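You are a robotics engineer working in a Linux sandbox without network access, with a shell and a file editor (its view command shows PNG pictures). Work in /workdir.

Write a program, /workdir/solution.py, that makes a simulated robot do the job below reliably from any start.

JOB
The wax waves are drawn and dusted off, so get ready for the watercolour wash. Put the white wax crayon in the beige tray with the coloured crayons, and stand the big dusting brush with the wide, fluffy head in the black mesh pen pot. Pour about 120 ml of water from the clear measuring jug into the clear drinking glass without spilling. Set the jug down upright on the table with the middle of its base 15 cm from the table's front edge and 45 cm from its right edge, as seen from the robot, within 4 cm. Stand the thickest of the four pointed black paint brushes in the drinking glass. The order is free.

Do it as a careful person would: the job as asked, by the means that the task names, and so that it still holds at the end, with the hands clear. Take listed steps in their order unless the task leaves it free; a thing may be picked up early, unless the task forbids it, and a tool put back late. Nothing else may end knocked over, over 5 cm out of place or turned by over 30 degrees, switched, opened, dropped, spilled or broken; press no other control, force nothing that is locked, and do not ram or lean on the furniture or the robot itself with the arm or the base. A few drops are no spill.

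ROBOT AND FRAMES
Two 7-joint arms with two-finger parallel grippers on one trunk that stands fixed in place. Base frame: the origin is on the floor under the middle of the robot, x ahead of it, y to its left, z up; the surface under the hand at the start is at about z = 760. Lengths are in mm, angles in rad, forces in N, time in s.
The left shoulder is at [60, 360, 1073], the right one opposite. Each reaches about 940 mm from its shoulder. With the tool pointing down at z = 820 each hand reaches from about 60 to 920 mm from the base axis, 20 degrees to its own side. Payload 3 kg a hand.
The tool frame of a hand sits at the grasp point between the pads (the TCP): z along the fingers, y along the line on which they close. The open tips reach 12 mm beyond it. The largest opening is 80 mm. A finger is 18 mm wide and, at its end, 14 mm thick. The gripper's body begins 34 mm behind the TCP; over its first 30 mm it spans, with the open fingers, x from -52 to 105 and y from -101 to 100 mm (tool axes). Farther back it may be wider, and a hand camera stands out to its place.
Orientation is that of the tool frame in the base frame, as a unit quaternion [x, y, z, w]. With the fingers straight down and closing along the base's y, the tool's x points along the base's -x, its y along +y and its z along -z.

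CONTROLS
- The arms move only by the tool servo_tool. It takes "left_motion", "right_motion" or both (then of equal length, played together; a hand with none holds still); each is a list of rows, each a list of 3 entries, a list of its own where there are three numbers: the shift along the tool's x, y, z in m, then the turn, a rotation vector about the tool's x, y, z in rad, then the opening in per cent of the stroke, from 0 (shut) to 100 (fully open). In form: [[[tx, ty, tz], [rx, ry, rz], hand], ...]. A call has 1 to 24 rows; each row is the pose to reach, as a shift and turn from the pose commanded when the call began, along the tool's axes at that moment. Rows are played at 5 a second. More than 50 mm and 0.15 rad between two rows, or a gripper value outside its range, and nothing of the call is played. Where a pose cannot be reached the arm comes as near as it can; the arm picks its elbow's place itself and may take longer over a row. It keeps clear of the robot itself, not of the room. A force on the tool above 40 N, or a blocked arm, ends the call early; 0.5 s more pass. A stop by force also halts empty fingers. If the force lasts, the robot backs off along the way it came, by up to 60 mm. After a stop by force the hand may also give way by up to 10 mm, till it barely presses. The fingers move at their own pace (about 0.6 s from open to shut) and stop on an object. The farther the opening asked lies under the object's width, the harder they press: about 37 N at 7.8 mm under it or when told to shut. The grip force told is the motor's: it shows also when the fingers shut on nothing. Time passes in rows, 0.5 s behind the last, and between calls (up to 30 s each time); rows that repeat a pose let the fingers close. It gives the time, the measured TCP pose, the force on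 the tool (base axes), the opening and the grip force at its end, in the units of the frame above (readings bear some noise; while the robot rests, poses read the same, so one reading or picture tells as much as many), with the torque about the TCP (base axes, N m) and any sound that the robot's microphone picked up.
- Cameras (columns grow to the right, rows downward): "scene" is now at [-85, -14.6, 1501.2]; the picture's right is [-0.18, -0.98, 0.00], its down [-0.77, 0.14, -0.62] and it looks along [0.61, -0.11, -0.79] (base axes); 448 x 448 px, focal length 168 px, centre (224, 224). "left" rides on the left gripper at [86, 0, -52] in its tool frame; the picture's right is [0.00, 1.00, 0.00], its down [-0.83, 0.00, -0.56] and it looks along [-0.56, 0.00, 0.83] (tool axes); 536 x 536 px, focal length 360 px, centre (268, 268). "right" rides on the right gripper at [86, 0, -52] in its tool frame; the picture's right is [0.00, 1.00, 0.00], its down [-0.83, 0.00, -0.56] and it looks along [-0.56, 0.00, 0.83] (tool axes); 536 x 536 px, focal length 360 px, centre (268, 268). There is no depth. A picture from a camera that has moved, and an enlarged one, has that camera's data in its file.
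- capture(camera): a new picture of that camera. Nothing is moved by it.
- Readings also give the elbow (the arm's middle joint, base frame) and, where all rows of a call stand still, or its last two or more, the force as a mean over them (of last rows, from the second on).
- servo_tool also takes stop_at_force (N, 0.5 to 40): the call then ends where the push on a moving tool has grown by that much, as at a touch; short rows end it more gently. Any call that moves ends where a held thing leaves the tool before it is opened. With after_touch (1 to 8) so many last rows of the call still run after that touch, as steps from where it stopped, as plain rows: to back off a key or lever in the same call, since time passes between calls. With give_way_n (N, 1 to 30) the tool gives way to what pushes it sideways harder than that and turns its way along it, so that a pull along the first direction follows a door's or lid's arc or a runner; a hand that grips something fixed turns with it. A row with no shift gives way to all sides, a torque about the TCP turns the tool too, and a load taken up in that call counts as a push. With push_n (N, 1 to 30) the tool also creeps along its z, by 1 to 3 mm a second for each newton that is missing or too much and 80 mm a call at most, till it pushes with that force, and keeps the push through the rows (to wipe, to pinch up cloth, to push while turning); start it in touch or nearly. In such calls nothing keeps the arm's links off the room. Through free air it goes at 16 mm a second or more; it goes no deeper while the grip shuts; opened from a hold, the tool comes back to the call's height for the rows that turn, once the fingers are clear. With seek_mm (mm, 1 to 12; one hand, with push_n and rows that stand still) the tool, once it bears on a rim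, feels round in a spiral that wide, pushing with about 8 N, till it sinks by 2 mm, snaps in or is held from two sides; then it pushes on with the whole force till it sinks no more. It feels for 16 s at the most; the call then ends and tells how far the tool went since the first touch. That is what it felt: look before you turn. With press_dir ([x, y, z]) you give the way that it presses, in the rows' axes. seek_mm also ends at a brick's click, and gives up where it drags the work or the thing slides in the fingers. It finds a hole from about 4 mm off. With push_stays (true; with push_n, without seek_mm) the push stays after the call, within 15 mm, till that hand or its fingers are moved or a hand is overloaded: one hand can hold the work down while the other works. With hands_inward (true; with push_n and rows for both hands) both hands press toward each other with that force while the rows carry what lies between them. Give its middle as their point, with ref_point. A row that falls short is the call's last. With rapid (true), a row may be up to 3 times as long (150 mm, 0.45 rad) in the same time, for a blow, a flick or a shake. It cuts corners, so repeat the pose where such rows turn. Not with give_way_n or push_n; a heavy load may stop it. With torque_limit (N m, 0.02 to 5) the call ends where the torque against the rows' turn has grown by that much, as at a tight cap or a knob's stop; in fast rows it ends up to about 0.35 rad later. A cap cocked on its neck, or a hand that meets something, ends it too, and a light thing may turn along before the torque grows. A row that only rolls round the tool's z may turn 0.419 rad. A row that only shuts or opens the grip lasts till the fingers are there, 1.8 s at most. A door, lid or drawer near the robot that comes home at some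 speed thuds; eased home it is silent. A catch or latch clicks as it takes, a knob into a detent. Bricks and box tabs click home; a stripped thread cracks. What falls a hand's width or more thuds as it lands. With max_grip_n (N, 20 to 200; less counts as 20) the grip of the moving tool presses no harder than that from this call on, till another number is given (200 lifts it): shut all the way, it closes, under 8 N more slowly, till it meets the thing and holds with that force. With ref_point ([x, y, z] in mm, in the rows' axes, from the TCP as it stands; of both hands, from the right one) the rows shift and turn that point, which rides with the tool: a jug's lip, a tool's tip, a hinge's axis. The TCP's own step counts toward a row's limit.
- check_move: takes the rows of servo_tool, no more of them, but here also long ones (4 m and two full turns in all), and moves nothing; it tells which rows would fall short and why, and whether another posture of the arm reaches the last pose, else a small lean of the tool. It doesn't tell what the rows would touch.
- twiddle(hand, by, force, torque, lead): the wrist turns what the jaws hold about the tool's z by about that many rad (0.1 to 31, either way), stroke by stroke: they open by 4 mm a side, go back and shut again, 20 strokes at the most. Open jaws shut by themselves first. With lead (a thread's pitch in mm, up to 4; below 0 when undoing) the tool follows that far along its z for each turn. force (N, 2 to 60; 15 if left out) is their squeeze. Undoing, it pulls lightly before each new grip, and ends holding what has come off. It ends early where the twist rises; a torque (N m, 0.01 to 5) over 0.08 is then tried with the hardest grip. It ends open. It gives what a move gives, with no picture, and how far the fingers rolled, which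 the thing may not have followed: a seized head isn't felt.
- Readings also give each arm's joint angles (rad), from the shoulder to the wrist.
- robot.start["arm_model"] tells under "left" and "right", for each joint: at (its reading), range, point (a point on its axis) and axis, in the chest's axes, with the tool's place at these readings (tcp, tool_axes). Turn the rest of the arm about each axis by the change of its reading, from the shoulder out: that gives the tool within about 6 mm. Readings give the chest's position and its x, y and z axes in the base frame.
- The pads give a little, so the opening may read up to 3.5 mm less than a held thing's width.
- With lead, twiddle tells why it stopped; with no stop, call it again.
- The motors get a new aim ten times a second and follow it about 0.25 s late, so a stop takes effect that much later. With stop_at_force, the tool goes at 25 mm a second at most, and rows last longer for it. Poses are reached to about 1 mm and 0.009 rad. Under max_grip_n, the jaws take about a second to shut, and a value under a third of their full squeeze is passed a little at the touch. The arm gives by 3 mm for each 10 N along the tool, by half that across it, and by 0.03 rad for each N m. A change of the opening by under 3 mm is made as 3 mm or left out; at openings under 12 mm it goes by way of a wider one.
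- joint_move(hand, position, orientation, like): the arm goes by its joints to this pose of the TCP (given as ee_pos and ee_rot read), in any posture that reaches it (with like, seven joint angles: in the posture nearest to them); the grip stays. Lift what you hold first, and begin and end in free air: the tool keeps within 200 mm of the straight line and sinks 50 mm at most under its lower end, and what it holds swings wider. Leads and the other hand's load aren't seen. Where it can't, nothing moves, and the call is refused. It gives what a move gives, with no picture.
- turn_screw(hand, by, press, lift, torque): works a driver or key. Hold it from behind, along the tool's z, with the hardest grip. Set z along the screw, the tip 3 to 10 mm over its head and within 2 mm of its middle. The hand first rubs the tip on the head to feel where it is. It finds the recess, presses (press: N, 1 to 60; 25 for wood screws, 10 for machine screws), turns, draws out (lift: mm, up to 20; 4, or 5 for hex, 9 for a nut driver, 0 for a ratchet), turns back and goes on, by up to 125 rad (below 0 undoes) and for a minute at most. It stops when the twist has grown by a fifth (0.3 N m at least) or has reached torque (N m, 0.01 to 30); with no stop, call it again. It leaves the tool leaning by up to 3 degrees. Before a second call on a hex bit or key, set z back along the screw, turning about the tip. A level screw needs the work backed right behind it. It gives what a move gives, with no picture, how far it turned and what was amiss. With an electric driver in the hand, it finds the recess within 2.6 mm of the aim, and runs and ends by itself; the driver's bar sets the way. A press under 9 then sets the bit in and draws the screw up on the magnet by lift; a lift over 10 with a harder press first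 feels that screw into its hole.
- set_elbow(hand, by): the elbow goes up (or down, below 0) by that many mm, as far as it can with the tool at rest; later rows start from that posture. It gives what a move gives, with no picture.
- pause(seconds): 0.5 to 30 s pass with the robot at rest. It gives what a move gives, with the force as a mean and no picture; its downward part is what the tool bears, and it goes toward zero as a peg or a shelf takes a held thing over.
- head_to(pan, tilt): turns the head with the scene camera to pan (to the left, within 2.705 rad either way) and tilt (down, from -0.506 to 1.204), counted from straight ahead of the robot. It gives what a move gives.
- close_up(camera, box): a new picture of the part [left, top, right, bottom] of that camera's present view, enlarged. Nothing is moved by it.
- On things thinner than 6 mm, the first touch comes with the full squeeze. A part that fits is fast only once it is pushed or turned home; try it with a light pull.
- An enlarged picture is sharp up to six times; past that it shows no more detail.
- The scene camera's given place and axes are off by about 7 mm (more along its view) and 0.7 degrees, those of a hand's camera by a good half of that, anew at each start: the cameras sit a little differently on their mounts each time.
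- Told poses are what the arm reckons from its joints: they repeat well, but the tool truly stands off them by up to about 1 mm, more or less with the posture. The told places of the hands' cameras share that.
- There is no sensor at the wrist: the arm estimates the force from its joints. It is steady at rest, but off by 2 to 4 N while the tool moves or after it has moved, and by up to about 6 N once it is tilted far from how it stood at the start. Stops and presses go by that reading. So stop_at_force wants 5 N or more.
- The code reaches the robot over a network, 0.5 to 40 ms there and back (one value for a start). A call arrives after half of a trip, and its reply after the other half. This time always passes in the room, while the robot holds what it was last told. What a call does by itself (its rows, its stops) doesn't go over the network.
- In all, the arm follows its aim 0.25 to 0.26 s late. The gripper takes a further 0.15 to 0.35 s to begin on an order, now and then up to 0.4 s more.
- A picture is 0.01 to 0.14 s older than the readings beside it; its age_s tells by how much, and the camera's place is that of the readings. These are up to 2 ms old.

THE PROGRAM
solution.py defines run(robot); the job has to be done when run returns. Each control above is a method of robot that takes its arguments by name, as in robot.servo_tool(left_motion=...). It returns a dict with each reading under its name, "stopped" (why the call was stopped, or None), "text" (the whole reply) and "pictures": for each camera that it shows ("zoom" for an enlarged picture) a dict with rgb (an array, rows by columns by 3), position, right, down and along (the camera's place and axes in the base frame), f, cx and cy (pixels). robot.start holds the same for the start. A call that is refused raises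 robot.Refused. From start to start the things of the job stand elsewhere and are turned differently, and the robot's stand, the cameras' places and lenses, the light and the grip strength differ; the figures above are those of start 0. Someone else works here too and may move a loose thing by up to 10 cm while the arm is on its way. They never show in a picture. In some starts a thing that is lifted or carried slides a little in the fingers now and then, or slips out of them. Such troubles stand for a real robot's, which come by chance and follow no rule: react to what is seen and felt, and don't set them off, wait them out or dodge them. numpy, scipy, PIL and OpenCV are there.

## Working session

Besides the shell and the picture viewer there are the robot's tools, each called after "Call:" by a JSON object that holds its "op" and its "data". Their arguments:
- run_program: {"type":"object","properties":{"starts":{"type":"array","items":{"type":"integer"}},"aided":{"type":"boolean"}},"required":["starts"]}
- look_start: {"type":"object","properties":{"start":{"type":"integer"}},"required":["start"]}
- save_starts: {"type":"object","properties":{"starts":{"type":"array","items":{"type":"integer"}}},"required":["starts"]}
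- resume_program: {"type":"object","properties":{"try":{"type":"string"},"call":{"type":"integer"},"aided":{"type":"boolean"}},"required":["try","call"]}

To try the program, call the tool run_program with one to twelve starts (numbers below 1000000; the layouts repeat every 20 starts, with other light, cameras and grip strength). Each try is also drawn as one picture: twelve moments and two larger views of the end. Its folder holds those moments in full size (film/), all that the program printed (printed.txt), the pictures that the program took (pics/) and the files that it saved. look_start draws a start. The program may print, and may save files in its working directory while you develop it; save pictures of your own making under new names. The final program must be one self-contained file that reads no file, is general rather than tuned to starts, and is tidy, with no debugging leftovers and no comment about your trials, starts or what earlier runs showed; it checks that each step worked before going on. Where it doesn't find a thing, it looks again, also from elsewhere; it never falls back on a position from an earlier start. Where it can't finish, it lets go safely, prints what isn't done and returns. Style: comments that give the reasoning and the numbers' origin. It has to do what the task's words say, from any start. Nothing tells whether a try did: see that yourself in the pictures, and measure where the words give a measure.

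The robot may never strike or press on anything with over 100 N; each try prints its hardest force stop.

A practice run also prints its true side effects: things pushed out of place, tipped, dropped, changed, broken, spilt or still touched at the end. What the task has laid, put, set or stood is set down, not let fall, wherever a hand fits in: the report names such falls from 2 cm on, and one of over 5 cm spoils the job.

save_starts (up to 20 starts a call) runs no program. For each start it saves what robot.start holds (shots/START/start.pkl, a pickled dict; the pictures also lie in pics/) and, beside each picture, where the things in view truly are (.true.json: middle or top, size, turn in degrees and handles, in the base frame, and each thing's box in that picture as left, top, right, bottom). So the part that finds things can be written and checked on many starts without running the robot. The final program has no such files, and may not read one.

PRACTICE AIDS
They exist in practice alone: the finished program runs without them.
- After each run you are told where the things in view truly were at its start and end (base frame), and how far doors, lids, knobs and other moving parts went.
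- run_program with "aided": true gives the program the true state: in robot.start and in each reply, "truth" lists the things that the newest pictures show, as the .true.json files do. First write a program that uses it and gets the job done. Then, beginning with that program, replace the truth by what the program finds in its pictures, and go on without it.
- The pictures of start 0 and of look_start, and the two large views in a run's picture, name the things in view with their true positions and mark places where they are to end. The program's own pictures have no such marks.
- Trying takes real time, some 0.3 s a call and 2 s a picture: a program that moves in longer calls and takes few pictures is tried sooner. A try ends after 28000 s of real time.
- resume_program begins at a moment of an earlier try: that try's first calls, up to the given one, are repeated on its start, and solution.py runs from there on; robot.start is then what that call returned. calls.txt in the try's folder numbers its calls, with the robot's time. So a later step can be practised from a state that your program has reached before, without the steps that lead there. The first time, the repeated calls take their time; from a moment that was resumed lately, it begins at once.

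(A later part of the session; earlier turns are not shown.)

```bash
cd /workdir; cat src/h_jobs.py | head -520
```

```text
# ------------------------------------------------------------------ carrying a thing somewhere

DRAW_BACK = frame(-55 * Z)  # takes the open fingers clear of what they held


@dataclass
class Grasp:
    tool: np.ndarray
    held: np.ndarray  # the thing's pose in the tool frame once the fingers are shut
    width: float      # of the thing, between the fingers
    opening: float    # of the fingers on the way down
    cost: float


class Job:
    """What all four jobs share: pick a thing up, line it up under the other hand's camera, set it down.

    A job gives its grasps(), and deliveries(hand, held) as costs and paths, each a few
    tool poses that begin in free air.
    """
    release_margin = 34.0    # how much wider than the thing the fingers open to let go
    slide_axis = X           # along which, in its own frame, the thing may slide in the fingers
    slides = range(-45, 46, 3)
    feel_under = 0.0         # how far under a low grasp to feel for the surface
    first_lift = 15.0        # no higher than needed to try the grip

    def __init__(self, bench, thing, home):
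        self.bench, self.thing, self.home = bench, thing, home
        self.hands = (bench.left, bench.right)
        self.alarmed = False
        self.taken_at = None

    def path_costs(self, hand, held, paths, but=()):
        """The arm has to reach along the paths, and hand and load have to fit there."""
        bench = self.bench
        return (bench.reach_cost(hand, np.concatenate([paths, paths[:, -1:] @ DRAW_BACK], 1))
                + bench.room_cost(paths, hand_balls(50), (self.thing, *but))
                + bench.room_cost(paths, balls_at(held, self.thing.balls), (self.thing, self.home))
                + np.where(lowest(balls_at(paths, PALM_BALLS)).min(1) < 22, np.inf, 0))

    # ---- picking up

    def approach(self, deliveries):
        """Hover over the best grasp from which the thing can be delivered; the hand and the grasp's index."""
        bench, grasps = self.bench, self.grasps()
        tools, helds = np.array([grasp.tool for grasp in grasps]), np.array([grasp.held for grasp in grasps])
        paths = np.stack([raised(tools, HOVER), raised(tools, HOVER / 2), tools], 1)
        squared_up = gap(balls_at(tools @ helds, self.thing.balls), bench.obstacles([self.thing]))
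        room = {opening: bench.room_cost(paths, hand_balls(opening, opening / 2, 6), [self.thing])  # as they shut, too
                for opening in {grasp.opening for grasp in grasps}}
        costs = ([grasp.cost + room[grasp.opening][index] for index, grasp in enumerate(grasps)]
                 + np.where(lowest(balls_at(tools, PALM_BALLS)) < 22, np.inf, 0)  # clears flat clutter
                 + np.where(squared_up < min(5, squared_up[0] - 1), np.inf, 0))
        for hand in self.hands:
            bench.park(hand.other)
            here, total, onward = costs + bench.reach_cost(hand, paths[:, ::2]), np.full(len(costs), np.inf), {}
            for index in np.argsort(here):
                key = helds[index].round(2).tobytes()
                if np.isinf(here[index]) or here[index] > total.min() + 1.5:
                    break
                if key not in onward:
                    onward[key] = deliveries(hand, helds[index])[0].min()
                total[index] = here[index] + onward[key]
            hand.set_opening(80)
            index = bench.go_to_best(hand, total, paths)
            if index is not None:
                return hand, index
        return None, None

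    def look_before_grasp(self, hand):
        """See whether the thing, or a tall one by it, has been moved; returns those that are not to be seen."""
        bench, tip, missing = self.bench, place(hand.pose()), []
        tall = [thing for thing in (bench.glass, bench.pot, bench.jug) if thing in bench.known() and thing.distance(tip) < 250]
        if tall and bench.aim(hand.other, np.mean([place(thing.pose) for thing in tall], 0) + 60 * Z, (420, 500),
                              (50, 35, 65), also_see=[place(thing.pose) + 90 * Z for thing in tall]):
            view = hand.other.look()
            missing = [thing for thing in tall if not bench.spot(thing, [view])]
        view = hand.look()
        if self.thing in tall:  # its own camera sees too little of it for a search, but is the more exact
            seen = bench.confirm(self.thing, view, self.thing.parts)
        else:  # the far end of a brush may be out of the picture
            seen = (bench.spot(self.thing, [view])
                    or bench.confirm(self.thing, view, in_sight(self.thing.parts, view, self.thing.pose)))
        return [thing for thing in missing if thing is not self.thing] + [self.thing] * (not seen)

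    def pick_up(self, deliveries):
        """Returns the hand that holds the thing, or None if no grasp suits these deliveries."""
        sought = []
        for _ in range(6):
            hand, index = self.approach(deliveries)
            if hand is None:
                return None
            before = {thing: thing.pose for thing in self.bench.known()}
            missing = [thing for thing in self.look_before_grasp(hand) if thing not in sought]
            for thing in missing:
                self.bench.find(thing, needed=thing is self.thing)
                sought.append(thing)
            if not missing and all(thing.shift(pose, thing.pose) < 8 for thing, pose in before.items()):
                self.take(hand, self.grasps()[index])
                return hand
        raise Trouble(f"the {self.thing.name} is not where it was seen")

    def just_moved(self, hand):
        """A last look before the fingers shut."""
        return self.bench.has_moved(self.thing, hand.other.look())

    def take(self, hand, grasp):
        tool = grasp.tool

        def back_out(reason):
            hand.set_opening(grasp.opening)
            hand.move(raised(tool, HOVER), 12.0)
            raise Trouble(reason)

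        hand.set_opening(grasp.opening)
        hand.move(raised(tool, HOVER))
        if hand.feel_toward(raised(tool, 8)) > 2:
            back_out(f"the hand met something on its way down to the {self.thing.name}")
        if hand.feel_toward(raised(tool, -self.feel_under if tip_height(tool) < 10 else 0), 1.5):
            hand.move(raised(hand.pose(), 1.0))  # the tips touched down; they must not drag as they shut
        self.alarmed = not self.alarmed and self.just_moved(hand)  # twice in a row, it would be the view's fault
        if self.alarmed:
            back_out(f"the {self.thing.name} has been moved")
        hand.set_opening(0)
        if not 0.75 * grasp.width - 3.5 < hand.opening() < grasp.width + 4:  # the pads give by up to 3.5 mm
            back_out(f"the fingers did not get the {self.thing.name}")
        hand.load, hand.held, hand.width = self.thing, grasp.held, hand.opening()
        self.taken_at, self.thing.fallen, self.thing.perch = hand.pose(), False, frame()
        hand.move(raised(hand.pose(), self.first_lift), 4.0)

    # ---- lining up and setting down

    def possible_holds(self, hand, turns, slides, depths=(0,)):
        """Poses of the load if it has turned or slid between the pads; and a weight for each."""
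        options = np.array(list(itertools.product(turns, slides, depths)))
        poses = [frame(depth * Z) @ turn(angle * DEG * Y) @ hand.held @ frame(slide * self.slide_axis)
                 for angle, slide, depth in options]
        return hand.pose() @ np.array(poses), 1 - 0.003 * np.abs(options).sum(1)

    def measure_hold(self, hand, view, widely=True):
        """Fit how the load sits in the fingers. Tells whether the view shows it."""
        parts = [part for part in in_sight(self.thing.parts, view, hand.pose() @ hand.held)
                 if part.kind != "white"]  # from the side, a steel ferrule mirrors the dark table
        if len(parts) < 2:
            return False
        if widely:
            poses, weights = self.possible_holds(hand, range(-30, 31), self.slides, (-6, 0, 6))
        else:  # quick enough to do while the water runs
            poses, weights = self.possible_holds(hand, range(-12, 13, 2), (-6, 0, 6))
        pose, match = best_fit(parts, [view], poses, 6 if widely else 1,
                               (2, 1.5, 2), np.array(self.wobble) * DEG, hand.pose(), weights)
        if match < 0.8 * self.thing.least_score:  # the background is busier than the table
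            return False
        hand.held = inverse(hand.pose()) @ pose
        return True

    def toward_watcher(self, hand):
        """The bearing from the thing's home at which the other hand is most at ease."""
        return azimuth(hand.other.arm.points[0] + 350 * X - place(self.home.pose))

    def watch(self, hand, path, shun):
        """Aim the other hand's camera from the side at where the load goes; the point and reach to enlarge."""
        middle = carried(path[0] @ hand.held, self.thing.balls[:, :3]).mean(0)
        target = place(path[-1] @ hand.held) * [1, 1, 0] + Z * (TABLE + 130)  # half way up to the hand
        side = azimuth(path[0][:3, 1])
        aimed = self.bench.aim(hand.other, target, (430, 520, 620), self.watch_elevations,
                               lambda bearing: 3 * np.sin(bearing - side) ** 4 + shun(bearing),
                               [middle - 30 * Z], path)
        return (target, 210) if aimed else None

    def line_up(self, hand, deliveries, watch, home):
        """Hover at the start of a delivery, and correct till the load and its home are seen to match it.

        Returns the delivery's index, its path, and what the other hand's camera is to enlarge.
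        """
        bench, window, poor_bearings = self.bench, None, []
        for _ in range(7):
            costs, paths = deliveries(hand, hand.held)
            index = bench.go_to_best(hand, costs + [0.3 * apart(hand.pose(), path[0])[1] for path in paths], paths)
            if index is None:
                if not bench.park(hand.other):
                    raise Trouble(f"the arm finds no way to take the {self.thing.name} there")
                window = None
                continue
            window = window or watch(hand, paths[index], lambda bearing: sum(
                4 * ramp(np.cos(bearing - poor), 0.7, 1) for poor in poor_bearings))
            if window is None:
                continue
            view, held, home_pose = hand.other.look(*window), hand.held, home and home.pose
            home_seen, hold_seen = home is None or bench.spot(home, [view]), self.measure_hold(hand, view)
            if not home_seen and poor_bearings:
                hand.move(raised(hand.pose(), 100))
                bench.look_for(home, hand.other)
            if not home_seen or not (hold_seen or poor_bearings):
                poor_bearings.append(azimuth(place(view.told) - window[0]))
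                window = None
                continue
            home_shift = home.shift(home_pose, home.pose) if home else 0.0
            if home_shift < 8 and self.thing.shift(held, hand.held) < 12:
                path = deliveries(hand, hand.held)[1][index]
                hand.move(path[0], 10.0)
                return index, path, window
            window = window if home_shift < 25 else None
        raise Trouble(f"the {self.thing.name} could not be lined up")

    def set_down(self, hand, path, window=None):
        """Feel down along the path till the load bears on something, let go and draw the fingers back.

        Given a window, the other hand's camera makes sure that the load's home is still under it.
        """
        way_back = [path[0]]

        def back_out(reason):
            for pose in way_back[::-1]:
                hand.move(pose, 8.0)
            raise Trouble(reason)

        for pose in (*path[1:-1], raised(path[-1], 10)):
            if hand.feel_toward(pose) > 5:
                back_out(f"the {self.thing.name} met something on its way down")
            way_back.append(pose)
        tips_free = tip_height(path[-1]) - 4  # they would drag on the table, or the tray's floor, as they open
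        hand.feel_toward(raised(path[-1], -min(self.overtravel, tips_free)), 1.5)
        if window and self.bench.has_moved(self.home, hand.other.look(*window)):
            back_out(f"the {self.home.name} has been moved")
        self.thing.pose, hand.load = hand.pose() @ hand.held, None
        hand.set_opening(min(80, hand.width + self.release_margin))
        hand.move(hand.pose() @ DRAW_BACK, 12.0)

    def site_costs(self, hand, poses):
        """Of resting places for the thing: on the bare table, with room to pick it up by the best grasp."""
        bench, thing = self.bench, self.thing
        footprints = carried(poses, thing.balls[::1 + len(thing.balls) // 40, :3])
        bare = np.array([bench.bare_share(points) for points in footprints])
        on_table = footprints[..., 0].min(1) > place(bench.corner)[0] + 15
        tools = [poses[:, None] @ inverse(grasp.held) for grasp in self.grasps() if grasp.cost == 0]
        again = np.min([bench.reach_cost(hand, tool) + bench.room_cost(tool, hand_balls(80), [thing]) for tool in tools], 0)
        return (bench.room_cost(poses[:, None], thing.balls, [thing], 60) + 2 * np.minimum(again, 10)
                + np.where(on_table & (bare > 0.7), 10 * (1 - bare), np.inf))

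    def free_places(self, hand, held):
        """Deliveries to free places, the nearer the better."""
        now = hand.pose() @ held if hand.load else self.thing.pose
        front = place(self.bench.corner)[0]
        poses = np.array([self.thing.resting(front + depth, now[1, 3] + aside, azimuth(now[:3, 0]) + yaw * DEG)
                          for depth in (70, 140, 210) for aside in range(-300, 301, 75) for yaw in range(0, 360, 60)])
        paths = np.stack([raised(poses, TRAVEL_HEIGHT), poses], 1) @ inverse(held)
        far = np.linalg.norm(place(poses) - place(now), axis=1) / 300
        return self.path_costs(hand, held, paths) + self.site_costs(hand, poses) + far, paths

    def put_aside(self, hand):
        """Onto a free place, or else back where it was taken."""
        costs, paths = self.free_places(hand, hand.held)
        index, way_back = self.bench.go_to_best(hand, costs, paths), [raised(self.taken_at, HOVER), self.taken_at]
        if index is None and not self.bench.try_go(hand, way_back[0]):
            raise Trouble(f"there is no free place for the {self.thing.name}")
        self.set_down(hand, way_back if index is None else paths[index])

    def in_hand(self):
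        return next((hand for hand in self.hands if hand.load is self.thing), None)

    def bring_within_reach(self):
        """Move a hemmed-in thing to a freer place, by whatever grasp fits. Tells whether there was one."""
        hand = self.pick_up(self.free_places)
        if hand is not None:
            self.put_aside(hand)
        return hand is not None

    def find_fallen(self):
        self.bench.find(self.thing)

    def holder(self):
        """The hand that has the thing, which is picked up if need be."""
        if self.thing.fallen:
            self.find_fallen()
        hand = self.in_hand() or self.pick_up(self.deliveries)
        if hand is None and self.bring_within_reach():
            hand = self.pick_up(self.deliveries)
        if hand is None:
            self.bench.find(self.thing)
            raise Trouble(f"no hand can get at the {self.thing.name}")
        return hand


class StickJob(Job):
    wobble = (0.7, 2, 0.7)  # degrees by which the load may sit otherwise, about the tool's axes
    overtravel = 2.0
    stations = ()           # places to grip along the stick, the best first
    best_pitch = 0.0
    surface = 0.0           # how far over the table it may lie
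    # Degrees off square to the stick, the opening, and the side to which the fingers keep in a tight spot.
    ways_down = ((0, 50, 0), (-17, 50, 0), (17, 50, 0), (0, 28, 0), (0, 28, -1), (0, 28, 1))

    def grasps(self):
        """Pinches with the hand pitched along the stick; one set askew turns the stick as it shuts."""
        pose, found = self.thing.pose, []
        yaw = azimuth(pose[:3, 0])
        for station, pitch, flip in itertools.product(self.stations, (0, -15, 15, -25, 25, -35, 35, -45, 45), (0, np.pi)):
            point, lift = carried(pose, X[None] * station)[0], carried(self.thing.perch, X[None] * station)[0, 2]
            square = frame(point) @ turn(yaw * Z) @ turn(pitch * DEG * Y) @ turn(flip * Z) @ DOWN
            tips_clear = self.surface + max(0, lift - 2) + 1.2  # a little more than the arm errs
            square = square @ frame(-Z * max(2, tips_clear - tip_height(square)) / np.cos(pitch * DEG))
            cost = abs(station - self.stations[0]) / 20 + abs(pitch - self.best_pitch) / 25
            radius = self.thing.radius(station)
            for skew, opening, side in self.ways_down:
                aside = side * (opening / 2 - radius - 3.5) * Y  # one finger passes 3.5 mm from the stick
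                found.append(Grasp(frame(point) @ turn(skew * DEG * Z) @ frame(-point) @ square @ frame(aside),
                                   inverse(square) @ pose, 2 * radius, opening,
                                   cost + abs(skew) / 15 + (50 - opening) / 25 + 1.5 * abs(side)))
        return found

    def find_fallen(self):
        """It may have come to lie aslant on something else, which takes a view from either side to tell."""
        bench, thing = self.bench, self.thing
        bench.find(thing)
        middle, yaw = place(thing.pose), azimuth(thing.pose[:3, 0])
        hand = bench.hand_near(middle)
        views = [hand.look(middle, 160) for side in (1, -1) if bench.aim(
            hand, middle, (320, 380, 460), (65, 78, 52), lambda bearing: 3 * side * np.sin(bearing - yaw))]
        if len(views) == 2 and apart(views[0].told, views[1].told)[0] > 120:
            fit_perch(thing, views)

    def just_moved(self, hand):
        """Moved lengthwise, a stick would still fill the fingers, and only a picture tells."""
        slides = np.arange(-110, 111, 2)
        scores = score(self.thing.parts, [hand.look()], np.array([self.thing.pose @ frame(s * X) for s in slides]), 1.5)
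        return scores[np.abs(slides) < 15].max() < 0.85 * scores.max()


class CrayonJob(StickJob):
    title = "put the white crayon in the tray"
    stations = (-2, -14, 10, -26, 22)
    ways_down = (*StickJob.ways_down, (-35, 50, 0), (35, 50, 0))
    surface, feel_under = 4.0, 11.0  # it lies on a mat with paper, or lower on the bare table
    release_margin = 12.0            # the fingers open inside the tray
    slides = np.linspace(-27, 27, 31)
    print_as_taken = None

    def watch(self, hand, path, shun):
        """The other hand's camera only has to see the tray."""
        corners = carried(self.home.pose, np.array([[-50, 0, 10], [50, 0, 10]]))
        aimed = self.bench.aim(hand.other, place(self.home.pose), (430, 520, 620), (45, 32, 60), shun, corners, path)
        return (place(self.home.pose), 210) if aimed else None

    @staticmethod
    def wrapper_print(view, poses):
        """The print on the crayon's upper side, freed of light and shade, if it lay at each of these poses."""
        top = np.array([[x, y, 0] for y in np.linspace(-2.4, 2.4, 5) for x in range(-40, 32)])
        tones = np.log1p(sample(view.map("tone", 2), view.project(carried(poses, top) + 3.5 * Z)[0]))
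        return unit(np.tanh(8 * (tones - cv2.blur(tones, (7, 1)))))

    def take(self, hand, grasp):
        super().take(hand, grasp)
        self.print_as_taken = self.wrapper_print(hand.look(), (hand.pose() @ hand.held)[None])[0]

    def measure_hold(self, hand, view, widely=True):
        """The hand hides the crayon from the side, but its own camera sees whether the wrapper's print has moved."""
        poses, weights = self.possible_holds(hand, range(-30, 31), self.slides)
        alike = self.wrapper_print(hand.look(), poses) @ self.print_as_taken * weights
        if alike.max() > 0.45:
            hand.held = inverse(hand.pose()) @ poses[alike.argmax()]
        return True  # another look would show the same, and the tray has 13 mm to spare

    def deliveries(self, hand, held):
        """Across the tray's empty half (83 x 97 mm), slantwise so that the 88 mm crayon has room."""
        slants = [sign * slant for slant in (52, 128, 35, 145, 68, 112) for sign in (1, -1)]
        poses = np.array([self.home.pose @ frame([29, 0, 6.2]) @ turn(slant * DEG * Z) for slant in slants])
        paths = np.stack([raised(poses, HOVER), raised(poses, 30), poses], 1) @ inverse(held)
        return self.path_costs(hand, held, paths, [self.home]) + np.repeat([0, 1, 1], 4), paths

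    def in_tray(self):
        ends = carried(inverse(self.home.pose) @ self.thing.pose, np.outer([-42, 42], X))
        return (np.abs(ends) < [73, 50, 20]).all()

    def run(self):
        bench = self.bench
        if self.thing.fallen and self.in_tray():
            self.find_fallen()
            if self.in_tray() and self.pick_up(self.deliveries) is None:  # it lies where no finger fits
                return
        hand = self.holder()
        _, path, window = self.line_up(hand, self.deliveries, self.watch, self.home)
        self.set_down(hand, path, window)
        hand.set_opening(80)
        hand.move(raised(hand.pose(), 70))
        view = hand.look()
        bench.spot(self.home, [view, hand.other.look(*window)])
        if not bench.spot(self.thing, [view]):
            bench.find(self.thing)
        if not self.in_tray():
            raise Trouble("the crayon does not lie inside the tray")


class BrushJob(StickJob):
    """Stand a brush in a cup, leaning away from the hand, so that it tips only a little onto the rim."""
    watch_elevations = (30, 42)
    lean = 22 * DEG
    foot = 0.0            # the end that goes down, along the brush
    least_standing = 0.0  # a match under this is not the brush in its cup

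    def standing(self, bearing, lean, offset, height):
        """The brush leaning toward a bearing, its foot that far along the bearing from the cup's middle."""
        return (frame(place(self.home.pose) + heading(bearing) * offset + Z * height) @ turn(bearing * Z)
                @ turn((lean - np.pi / 2) * Y) @ turn(np.pi * (self.foot > 0) * Z) @ frame(-self.foot * X))

    def deliveries(self, hand, held):
        (floor, _), (rim, _) = self.home.profile
        seat = 16 - (rim - floor) * np.tan(self.lean)  # leaves over 10 mm both at the foot and at the rim
        poses = np.array([[self.standing(bearing, self.lean, offset, height)
                           for offset, height in ((0, rim + 35), (0, rim - 8), (seat, floor))] for bearing in BEARINGS])
        paths = poses @ inverse(held)
        costs = self.path_costs(hand, held, paths) + 1.5 * np.cos(BEARINGS - self.toward_watcher(hand)) ** 2
        for later in {self.bench.brush, self.bench.glass} & set(self.bench.known([self.thing, self.home])):
            way = place(later.pose) - place(self.home.pose)  # do not lean over where a hand has yet to work
            costs += 5 * ramp(np.cos(BEARINGS - azimuth(way)), -0.1, 1) * ramp(np.linalg.norm(way), 420, 200)
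        return costs, paths

    def seen_standing(self, view):
        """Whether the brush leans in the cup, foot on its floor and shaft on its rim."""
        (floor, _), (rim, radius) = self.home.profile
        self.bench.spot(self.home, [view])
        parts = [part for part in self.thing.parts  # the cup veils the rest, and water displaces it
                 if abs(part.points[:, 0].mean() - self.foot) > rim]
        poses = np.array([self.standing(bearing * DEG, lean * DEG, radius - 8 - (rim - floor) * np.tan(lean * DEG), floor)
                          for bearing in range(0, 360, 3) for lean in range(18, 43, 2)])
        pose, match = best_fit(parts, [view], poses, 6, (1.5, 3, 3), (0, 2 * DEG, 2 * DEG))
        if match < self.least_standing:
            return False
        self.thing.pose = pose
        return True

    def stands(self):
        """Look down at the cup for the brush, from three sides if need be."""
        bench, target = self.bench, place(self.home.pose) + 100 * Z
        bench.park(bench.right)
        behind = azimuth(target - place(self.thing.pose))  # from the side that it leans to, it would show end-on
        return any(bench.aim(bench.left, target, (380, 450), (60, 75, 45), lambda bearing: -3 * np.cos(bearing - side))
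                   and self.seen_standing(bench.left.look(target, 180))
                   for side in behind + np.array([0, 100, -100]) * DEG)

    def run(self):
        if self.thing.fallen and self.thing.distance(place(self.home.pose)) < 60 and self.stands():
            return
        hand = self.holder()
        _, path, window = self.line_up(hand, self.deliveries, self.watch, self.home)
        self.set_down(hand, path, window)
        hand.move(raised(hand.pose(), 110))
        if not (self.seen_standing(hand.other.look(*window)) or self.stands()):
            self.thing.fallen = True
            raise Trouble(f"the {self.thing.name} did not stay in the {self.home.name}")


class DusterJob(BrushJob):
    """Handle down, since the head is to stay dry and fluffy; held by the ferrule."""
    title = "stand the dusting brush in the pen pot"
    foot, stations, least_standing = -99.0, (38, 48, 14, -15, -45), 0.52
    best_pitch = 25.0  # then the hand points down at 43 degrees over the cup


class PaintBrushJob(BrushJob):
    """Bristles down, in the water; held by the handle, high enough to keep the fingers over the rim."""
    title = "stand the thick paint brush in the glass"
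    foot, stations, least_standing = 113.0, (-20, -5, -35, -50, -65, 10, 40, 65), 0.72
    best_pitch = -25.0


# One finger inside the wall, one outside the handle: the jug cannot nod in this grip as it tilts.
HANDLE_GRIPS = np.array([frame([79, 0, 116]) @ turn(side * np.pi / 2 * Z) @ DOWN for side in (1, -1)])


class JugShift(Job):
    """Where no hand can get at its handle, the jug is first drawn along the table by its rim."""
    first_lift = 4.0  # with the leading edge of its base off the table, it cannot tip over that edge

    def __init__(self, jug_job):
        super().__init__(jug_job.bench, jug_job.thing, None)
        self.jug_job, self.hands = jug_job, jug_job.hands

    def grasps(self):
        """Clear of the handle and the spout; a hand that leans along the rim reaches closer to its shoulder."""
        options = list(itertools.product((45, -45, 75, -75, 105, -105, 135, -135), (0, 25, -25), (90, -90)))
        grips = [turn(around * DEG * Z) @ frame([57, 0, 133]) @ turn(lean * DEG * X) @ turn(yaw * DEG * Z) @ DOWN
                 for around, lean, yaw in options]
        return [Grasp(self.thing.pose @ grip, inverse(grip), 3.0, 50.0, 10 * (1 + grip[2, 2])) for grip in grips]

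    def deliveries(self, hand, held):
        """Straight toward the fingers, so that the jug trails, and far enough to free the handle."""
        way = unit(place(inverse(held)) * [1, 1, 0])
        poses = np.array([[self.thing.pose @ frame(way * length * share) for share in (0.3, 0.65, 1)]
                          for length in (50, 90, 130, 170)])
        paths = poses @ inverse(held)
        return self.path_costs(hand, held, paths) + self.jug_job.site_costs(hand, poses[:, -1]), paths

    def run(self):
        """Tells whether there was a way."""
        hand = self.pick_up(self.deliveries)
        if hand is None:
            return False
        costs, paths = self.deliveries(hand, hand.held)
        hand.load, goal = None, paths[costs.argmin()][-1]  # the table still bears it
        try:
            hand.move(raised(goal, self.first_lift), 4.0)
            hand.move(goal, 1.0)
        finally:
            self.thing.pose = hand.pose() @ hand.held
            hand.set_opening(50)
            hand.move(raised(hand.pose(), HOVER), 12.0)
        return True


class JugJob(Job):
    """Pour, watching the level in the glass, and set the jug down at its place."""
    title = "pour the water and set the jug down at its place"
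    release_margin, slide_axis, slides = 40.0, Z, range(-16, 17, 4)
    wobble, overtravel = (2, 2, 2), 6.0
    watch_elevations = (30, 42)
    wanted = 120.0                     # ml
    goal = np.array([150.0, 450.0, 0])  # from the table's front right corner
```

```bash
cd /workdir; sed -n 520,701p src/h_jobs.py; cat src/e_water.py; cat dev/debug.py
```

```text
    goal = np.array([150.0, 450.0, 0])  # from the table's front right corner
    dry_tilt = 35.0                    # degrees; the jug would have to be two thirds full to run at this tilt
    flow = 19.0                        # ml for each further degree, from the jug's shape

    def __init__(self, bench):
        super().__init__(bench, bench.jug, bench.glass)
        self.hands = (bench.right, bench.left)
        self.poured = 0.0

    def grasps(self):
        return [Grasp(self.thing.pose @ grip, inverse(grip), 48.0, 80.0, 0.0) for grip in HANDLE_GRIPS]

    def bring_within_reach(self):
        return JugShift(self).run()

    def enough(self):
        return self.poured > self.wanted - 8

    def deliveries(self, hand, held):
        return self.places(hand, held) if self.enough() else self.pours(hand, held)

    def tilted(self, bearing, tilt):
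        """The jug with its handle toward a bearing, tilted by so many degrees over the glass.

        The lip is 5 mm past the middle, since a dribble runs back under the spout, and as
        low as leaves 12 mm between the jug's wall and the glass's rim.
        """
        lip = place(self.home.pose) - 5 * heading(bearing) + Z * (92 + max(16, 45 / np.tan((tilt + 3) * DEG)))
        return frame(lip) @ turn(bearing * Z) @ turn(-tilt * DEG * Y) @ frame(-JUG_LIP)

    def pours(self, hand, held):
        poses = np.array([[raised(self.tilted(bearing, self.dry_tilt), 70),
                           *(self.tilted(bearing, tilt) for tilt in (self.dry_tilt, 50, 65, 78))]
                          for bearing in BEARINGS])
        paths = poses @ inverse(held)
        in_the_way = ramp(np.cos(BEARINGS - self.toward_watcher(hand)), 0, 1)
        return self.path_costs(hand, held, paths) + 2 * in_the_way, paths

    def places(self, hand, held):
        """At the goal, with the handle any way; up to half the tolerance off it if something is too near."""
        offsets = np.vstack([np.zeros(3), 20 * heading(BEARINGS[::4])])
        spots = carried(self.bench.corner, self.goal + offsets)
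        poses = np.array([self.thing.resting(*spot[:2], yaw) for spot in spots for yaw in BEARINGS[::2]])
        paths = np.stack([raised(poses, 100), poses], 1) @ inverse(held)
        return (self.path_costs(hand, held, paths) + self.bench.room_cost(poses[:, None], self.thing.balls, [self.thing])
                + np.repeat(np.linalg.norm(offsets, axis=1) / 6, len(BEARINGS[::2]))), paths

    def watch_glass(self, hand, path, shun):
        """From low down and beside the jug, with the bare dark table behind the glass to show the water."""
        base, handle = place(self.home.pose), azimuth((path[0] @ hand.held)[:3, 0])
        backdrop = np.array([[-x, y, 0] for x in range(60, 200, 20) for y in (-30, 0, 30)])

        def dislike(bearing):
            from_handle = abs(nearest_turn(bearing - handle)) / DEG
            return (np.interp(from_handle, [45, 70, 100, 135, 180], [12, 1, 0, 0, 3]) + shun(bearing)
                    + 5 * (1 - self.bench.bare_share(carried(frame(base) @ turn(bearing * Z), backdrop))))

        aimed = self.bench.aim(hand.other, base + 110 * Z, (380, 320, 450), (22, 30), dislike, [base + 20 * Z], path)
        return (base + 150 * Z, 220) if aimed else None

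    def tilt(self, hand, bearing, start, end, wait=0):
        """Turn the jug about its lip, 10 degrees a second at most, then hold it for some rows."""
        poses = [self.tilted(bearing, tilt) @ inverse(hand.held)
                 for tilt in np.linspace(start, end, 3 + int(abs(end - start) / 2))[1:]]
        hand.follow(straight(hand.pose(), poses[0], 10.0, 0.04) + poses[1:] + poses[-1:] * wait)

    def calm_level(self, hand, rough):
        """Still water draws a fine line round the glass; find it near the rough level."""
        glass = self.home
        view = hand.other.look(place(glass.pose) + 46 * Z, 70)
        levels = rough + np.arange(-4, 4, 0.25)
        marks = [part_score(ring(glass.radius(level), level), [view], glass.pose[None], 0.4)[0] for level in levels]
        return levels[np.argmax(marks)] if max(marks) > 0.3 else rough

    def pour(self, hand):
        """Tilt on in ever smaller steps; after each, read the level and how the jug sits in the fingers."""
        glass = self.home
        index, path, _ = self.line_up(hand, self.pours, self.watch_glass, glass)
        bearing, window = BEARINGS[index], (place(glass.pose) + 120 * Z, 150)
        tilt, before = self.dry_tilt, None
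        try:
            while not self.enough():
                step = 5.0 if tilt < 48 else np.clip(0.7 * (self.wanted - self.poured) / self.flow, 0.5, 2.0)
                if tilt + step > 82:
                    raise Trouble("the jug is empty")
                self.tilt(hand, bearing, tilt, tilt + step, 0 if tilt < 48 else 6)
                view = hand.other.look(*window)
                self.measure_hold(hand, view, widely=False)
                tilt = np.arccos((hand.pose() @ hand.held)[2, 2]) / DEG
                pose, match = settle(glass, [view], glass.pose)
                if match < 0.75 * glass.least_score or glass.shift(pose, glass.pose) > 8:
                    raise Trouble("the glass is no longer under the jug")
                level = None if before is None else water_level(glass, before, view)
                if level is None:
                    before = view if before is None or tilt < 52 else before
                    continue
                self.poured = max(0.0, volume_at(glass, level - 2))  # ripples and blur add 2 mm
                if self.enough():  # stop the flow and let the water calm down, to be sure
                    self.tilt(hand, bearing, tilt, tilt - 6, 18)
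                    level = water_level(glass, before, hand.other.look(*window)) or glass.profile[0][0]
                    self.poured = max(0.0, volume_at(glass, self.calm_level(hand, level - 1)))
                    if not self.enough():
                        self.tilt(hand, bearing, tilt - 6, tilt)
        finally:
            if hand.load is not None:
                self.tilt(hand, bearing, np.arccos((hand.pose() @ hand.held)[2, 2]) / DEG, self.dry_tilt, 5)
                hand.move(raised(hand.pose(), 70), 15.0)
        print(f"The glass holds about {self.poured:.0f} ml.")

    def at_its_place(self):
        stands = place(inverse(self.bench.corner) @ self.thing.pose)
        print(f"The jug stands {stands[0]:.0f} mm from the front edge and {stands[1]:.0f} mm from the right one.")
        return np.linalg.norm(stands - self.goal) < 30  # of the 40 mm allowed, 10 are kept for the cameras' error

    def run(self):
        bench = self.bench
        if not self.enough():
            self.pour(self.holder())
        elif not self.in_hand():
            bench.find(self.thing)
            if self.at_its_place():
                return
        hand = self.holder()
        bench.park(hand.other)
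        _, path, window = self.line_up(hand, self.places, self.watch, None)
        self.set_down(hand, path)
        hand.move(raised(hand.pose(), 80))
        if not bench.spot(self.thing, [hand.other.look(*window)]):
            bench.find(self.thing)
        if not self.at_its_place():
            raise Trouble("the jug stands off its place")


# ------------------------------------------------------------------ the whole job

def look_round(bench, surveys):
    """Find the table's corner and whatever has not been seen yet, looking again for what is missing."""
    for _ in range(surveys):
        missing = [thing for thing in bench.things if thing.pose is None]
        if bench.corner is not None and not missing:
            return
        bench.survey()
        for thing in missing:
            bench.search_table(thing)


def attempt(robot, step, tries):
    """Run a step till it works; tells whether it did."""
    for _ in range(tries):
        try:
            step()
            return True
        except (Trouble, robot.Refused) as trouble:
            print(f"Trouble: {trouble}.")
            if isinstance(trouble, Lost):
                break
    return False


def carry_out(robot, job):
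    """Do a job and leave the hands empty; tells whether it is done."""
    if any(pose is None for pose in (job.bench.corner, job.thing.pose, job.home.pose)):
        return False
    done = attempt(robot, job.run, 5)
    attempt(robot, lambda: job.in_hand() and job.put_aside(job.in_hand()), 3)
    return done


def run(robot):
    bench = Bench(robot)
    attempt(robot, lambda: look_round(bench, 3), 2)
    jug_job = JugJob(bench)
    # The dry things go first, so that little is carried past the full glass.
    jobs = [CrayonJob(bench, bench.crayon, bench.tray), DusterJob(bench, bench.duster, bench.pot),
            jug_job, PaintBrushJob(bench, bench.brush, bench.glass)]
    # What fails at first may go once the rest is out of the way, and the jug has to be still at its place.
    again = [job for job in jobs if not carry_out(robot, job) or job is jug_job]
    attempt(robot, lambda: look_round(bench, 1), 1)
    undone = [job.title for job in again if not carry_out(robot, job)]
    for hand in (bench.left, bench.right):
        attempt(robot, lambda: bench.park(hand), 2)
    print("Not done: " + "; ".join(undone) + "." if undone else "All done.")


# ------------------------------------------------------------------ the water in the glass

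def volume_at(glass, level):
    """Millilitres in the glass, a cone's frustum, when the water stands this high over the table."""
    floor = glass.profile[0][0]
    a, b = glass.radius(floor), glass.radius(level)
    return np.pi * (level - floor) * (a * a + a * b + b * b) / 3000


def water_level(glass, before, now):
    """The level at which the glass's far wall stops looking different from an earlier picture.

    Both views are from the same place, a little above the rim. None if nothing differs.
    """
    levels = np.arange(2, 85, 0.5)
    away = azimuth(place(glass.pose) - place(now.told))
    axis = place(glass.pose) + levels[:, None, None] * Z
    wall = axis + heading(away + np.arange(-56, 57, 2) * DEG) * glass.radius(levels)[:, None, None]
    beside = axis + np.outer([-60, -55, -50, 50, 55, 60], heading(away + np.pi / 2))
    (old, new), (old_beside, new_beside) = (
        [sample(view.map("tone", 0.5 * view.scale(axis[0])), view.project(points)[0]) for view in (before, now)]
        for points in (wall, beside))
    exposure = np.median(new_beside / np.maximum(old_beside, 1))
    limit = 2.5 + 3 * np.median(np.abs(new_beside / exposure - old_beside))  # above the grain
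    changed = ramp(np.abs(new / exposure - old), 0.7 * limit, 1.5 * limit)
    band = np.cumsum(changed.mean(1) - 0.5)
    band -= np.minimum.accumulate(band)  # peaks at the top of the longest band of changed rows
    return levels[band.argmax()] if band.max() > 1.5 else None


# ---- DEV ONLY
import pickle as _pk, time as _tm, os as _os, traceback as _tb
_N=[0]; _T0=_tm.time(); _B=[]
def _log(*a):
    with open('log.txt','a') as f: print(f'[{_tm.time()-_T0:.0f}|{_B[0].left.readings["t"] if _B else 0:.0f}]',*a,file=f)
def _ps(p): return 'None' if p is None else f'({p[0,3]:.1f},{p[1,3]:.1f},{p[2,3]:.1f} y{azimuth(p[:3,0])/DEG:.0f} t{np.arccos(np.clip(abs(p[2,2]),0,1))/DEG:.0f})'
def _wrap(owner,name,after):
    g=globals(); f=g[name] if owner is None else getattr(owner,name)
    def w(*a,**k):
        r=f(*a,**k)
        try: after(r,*a,**k)
        except Exception as e: _log('debug error',name,repr(e))
        return r
    g.__setitem__(name,w) if owner is None else setattr(owner,name,w)
def _look(v,hand,*a):
    v.n=_N[0]; _N[0]+=1
    _pk.dump(dict(rgb=v.rgb.astype('u1'),told=v.told,mount=v.mount.copy(),f=v.f,centre=v.centre,clear_to=v.clear_to.astype('f2'),robot_balls=v.robot_balls,own=hand.pose(),own_held=hand.held,cam=hand.name,n=v.n,other=hand.other.pose(),held=hand.other.held,poses={t.name:t.pose for t in _B[0].things}),open(f'v{v.n:03d}.pkl','wb'))
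_wrap(Hand,'look',_look)
_wrap(Bench,'__init__',lambda r,s,robot:_B.append(s))
_F=[]
_wrap(None,'fit',lambda r,parts,views,*a,**k:_F.append(r))
_wrap(Bench,'search_table',lambda r,s,t:_log('table',t.name,r,_ps(t.pose),np.sort([f[1] for f in _F[-8:]])[::-1][:3].round(2)))
_wrap(Bench,'survey',lambda r,s:_log('survey',len(s.overview),_ps(s.corner)))
_wrap(Bench,'spot',lambda r,s,t,vs:_log('spot',t.name,[v.n for v in vs],r,_ps(t.pose),f'same {_F[-9][1]:.2f} other',round(max([f[1] for f in _F[-8:] if apart(f[0],_F[-9][0])[0]>12]+[0]),2)))
_G=[(0,0)]
_wrap(None,'best_fit',lambda r,*a,**k:_G.append(r))
_wrap(None,'fit_perch',lambda r,t,vs:_log('perch',t.name,[v.n for v in vs],round(_G[-1][1],2),_ps(t.pose)))
_wrap(Job,'measure_hold',lambda r,s,h,v,*a,**k:_log('hold',s.thing.name,v.n,r,f'{_G[-1][1]:.2f}',(rotation_of(h.held@inverse(h.held0))/DEG).round(1),place(h.held@inverse(h.held0)).round(1),_ps(h.pose()@h.held)))
def _take(r,s,h,g): tool,held=g.tool,g.held; h.held0=held; _log('took',s.thing.name,h.name,_ps(tool),'at',place(inverse(held)).round(0),'width',h.width,h.readings[h.name+'_finger_force'])
_wrap(Job,'take',_take)
_wrap(Bench,'go_to_best',lambda r,s,h,c,p:_log('best',h.name,r,None if r is None else (round(float(c[r]),1),int((c<c[r]).sum())),int(np.isfinite(c).sum()),_ps(h.pose()),h.joints().round(1)))
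_wrap(Hand,'feel_toward',lambda r,h,g,*a:r and _log('felt',h.name,round(r,1),_ps(h.pose()),h.readings[h.name+'_ft_force']))
_wrap(Hand,'can_follow',lambda r,h,p,*a:r or _log('cannot',h.name,_ps(p[-1])))
_wrap(None,'water_level',lambda r,g,b,v:_log('level',v.n,r,r and round(volume_at(g,r-2))))
_wrap(JugJob,'calm_level',lambda r,s,h,x:_log('calm',x,r))
_wrap(BrushJob,'seen_standing',lambda r,s,v:_log('standing',v.n,r,round(max(f[1] for f in _F[-6:]),2),_ps(s.thing.pose)))
_wrap(Trouble,'__init__',lambda r,s,m:_log('TROUBLE',m))
_wrap(CrayonJob,'measure_hold',lambda r,s,h,v,*a,**k:_log('hold crayon',_N[0]-1,(rotation_of(h.held@inverse(h.held0))/DEG).round(1),place(h.held@inverse(h.held0)).round(1)))
for _c in (StickJob,Job): _wrap(_c,'just_moved',lambda r,s,h:_log('just_moved',s.thing.name,_N[0]-1,r))
_cf=Bench.confirm
def _confirm(t,v,p):
    r=_cf(t,v,p); _log('confirm',t.name,v.n,r,len(p),round(_F[-1][1],2),_ps(t.pose)); return r
Bench.confirm=staticmethod(_confirm)
_run=run
def run(robot):
    try: _run(robot)
    except Exception as e: _log('CRASH',_tb.format_exc()); print('CRASH',repr(e))
    import resource; _log('end',resource.getrusage(0).ru_maxrss//1024,'MB',round(_tm.process_time()))
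```

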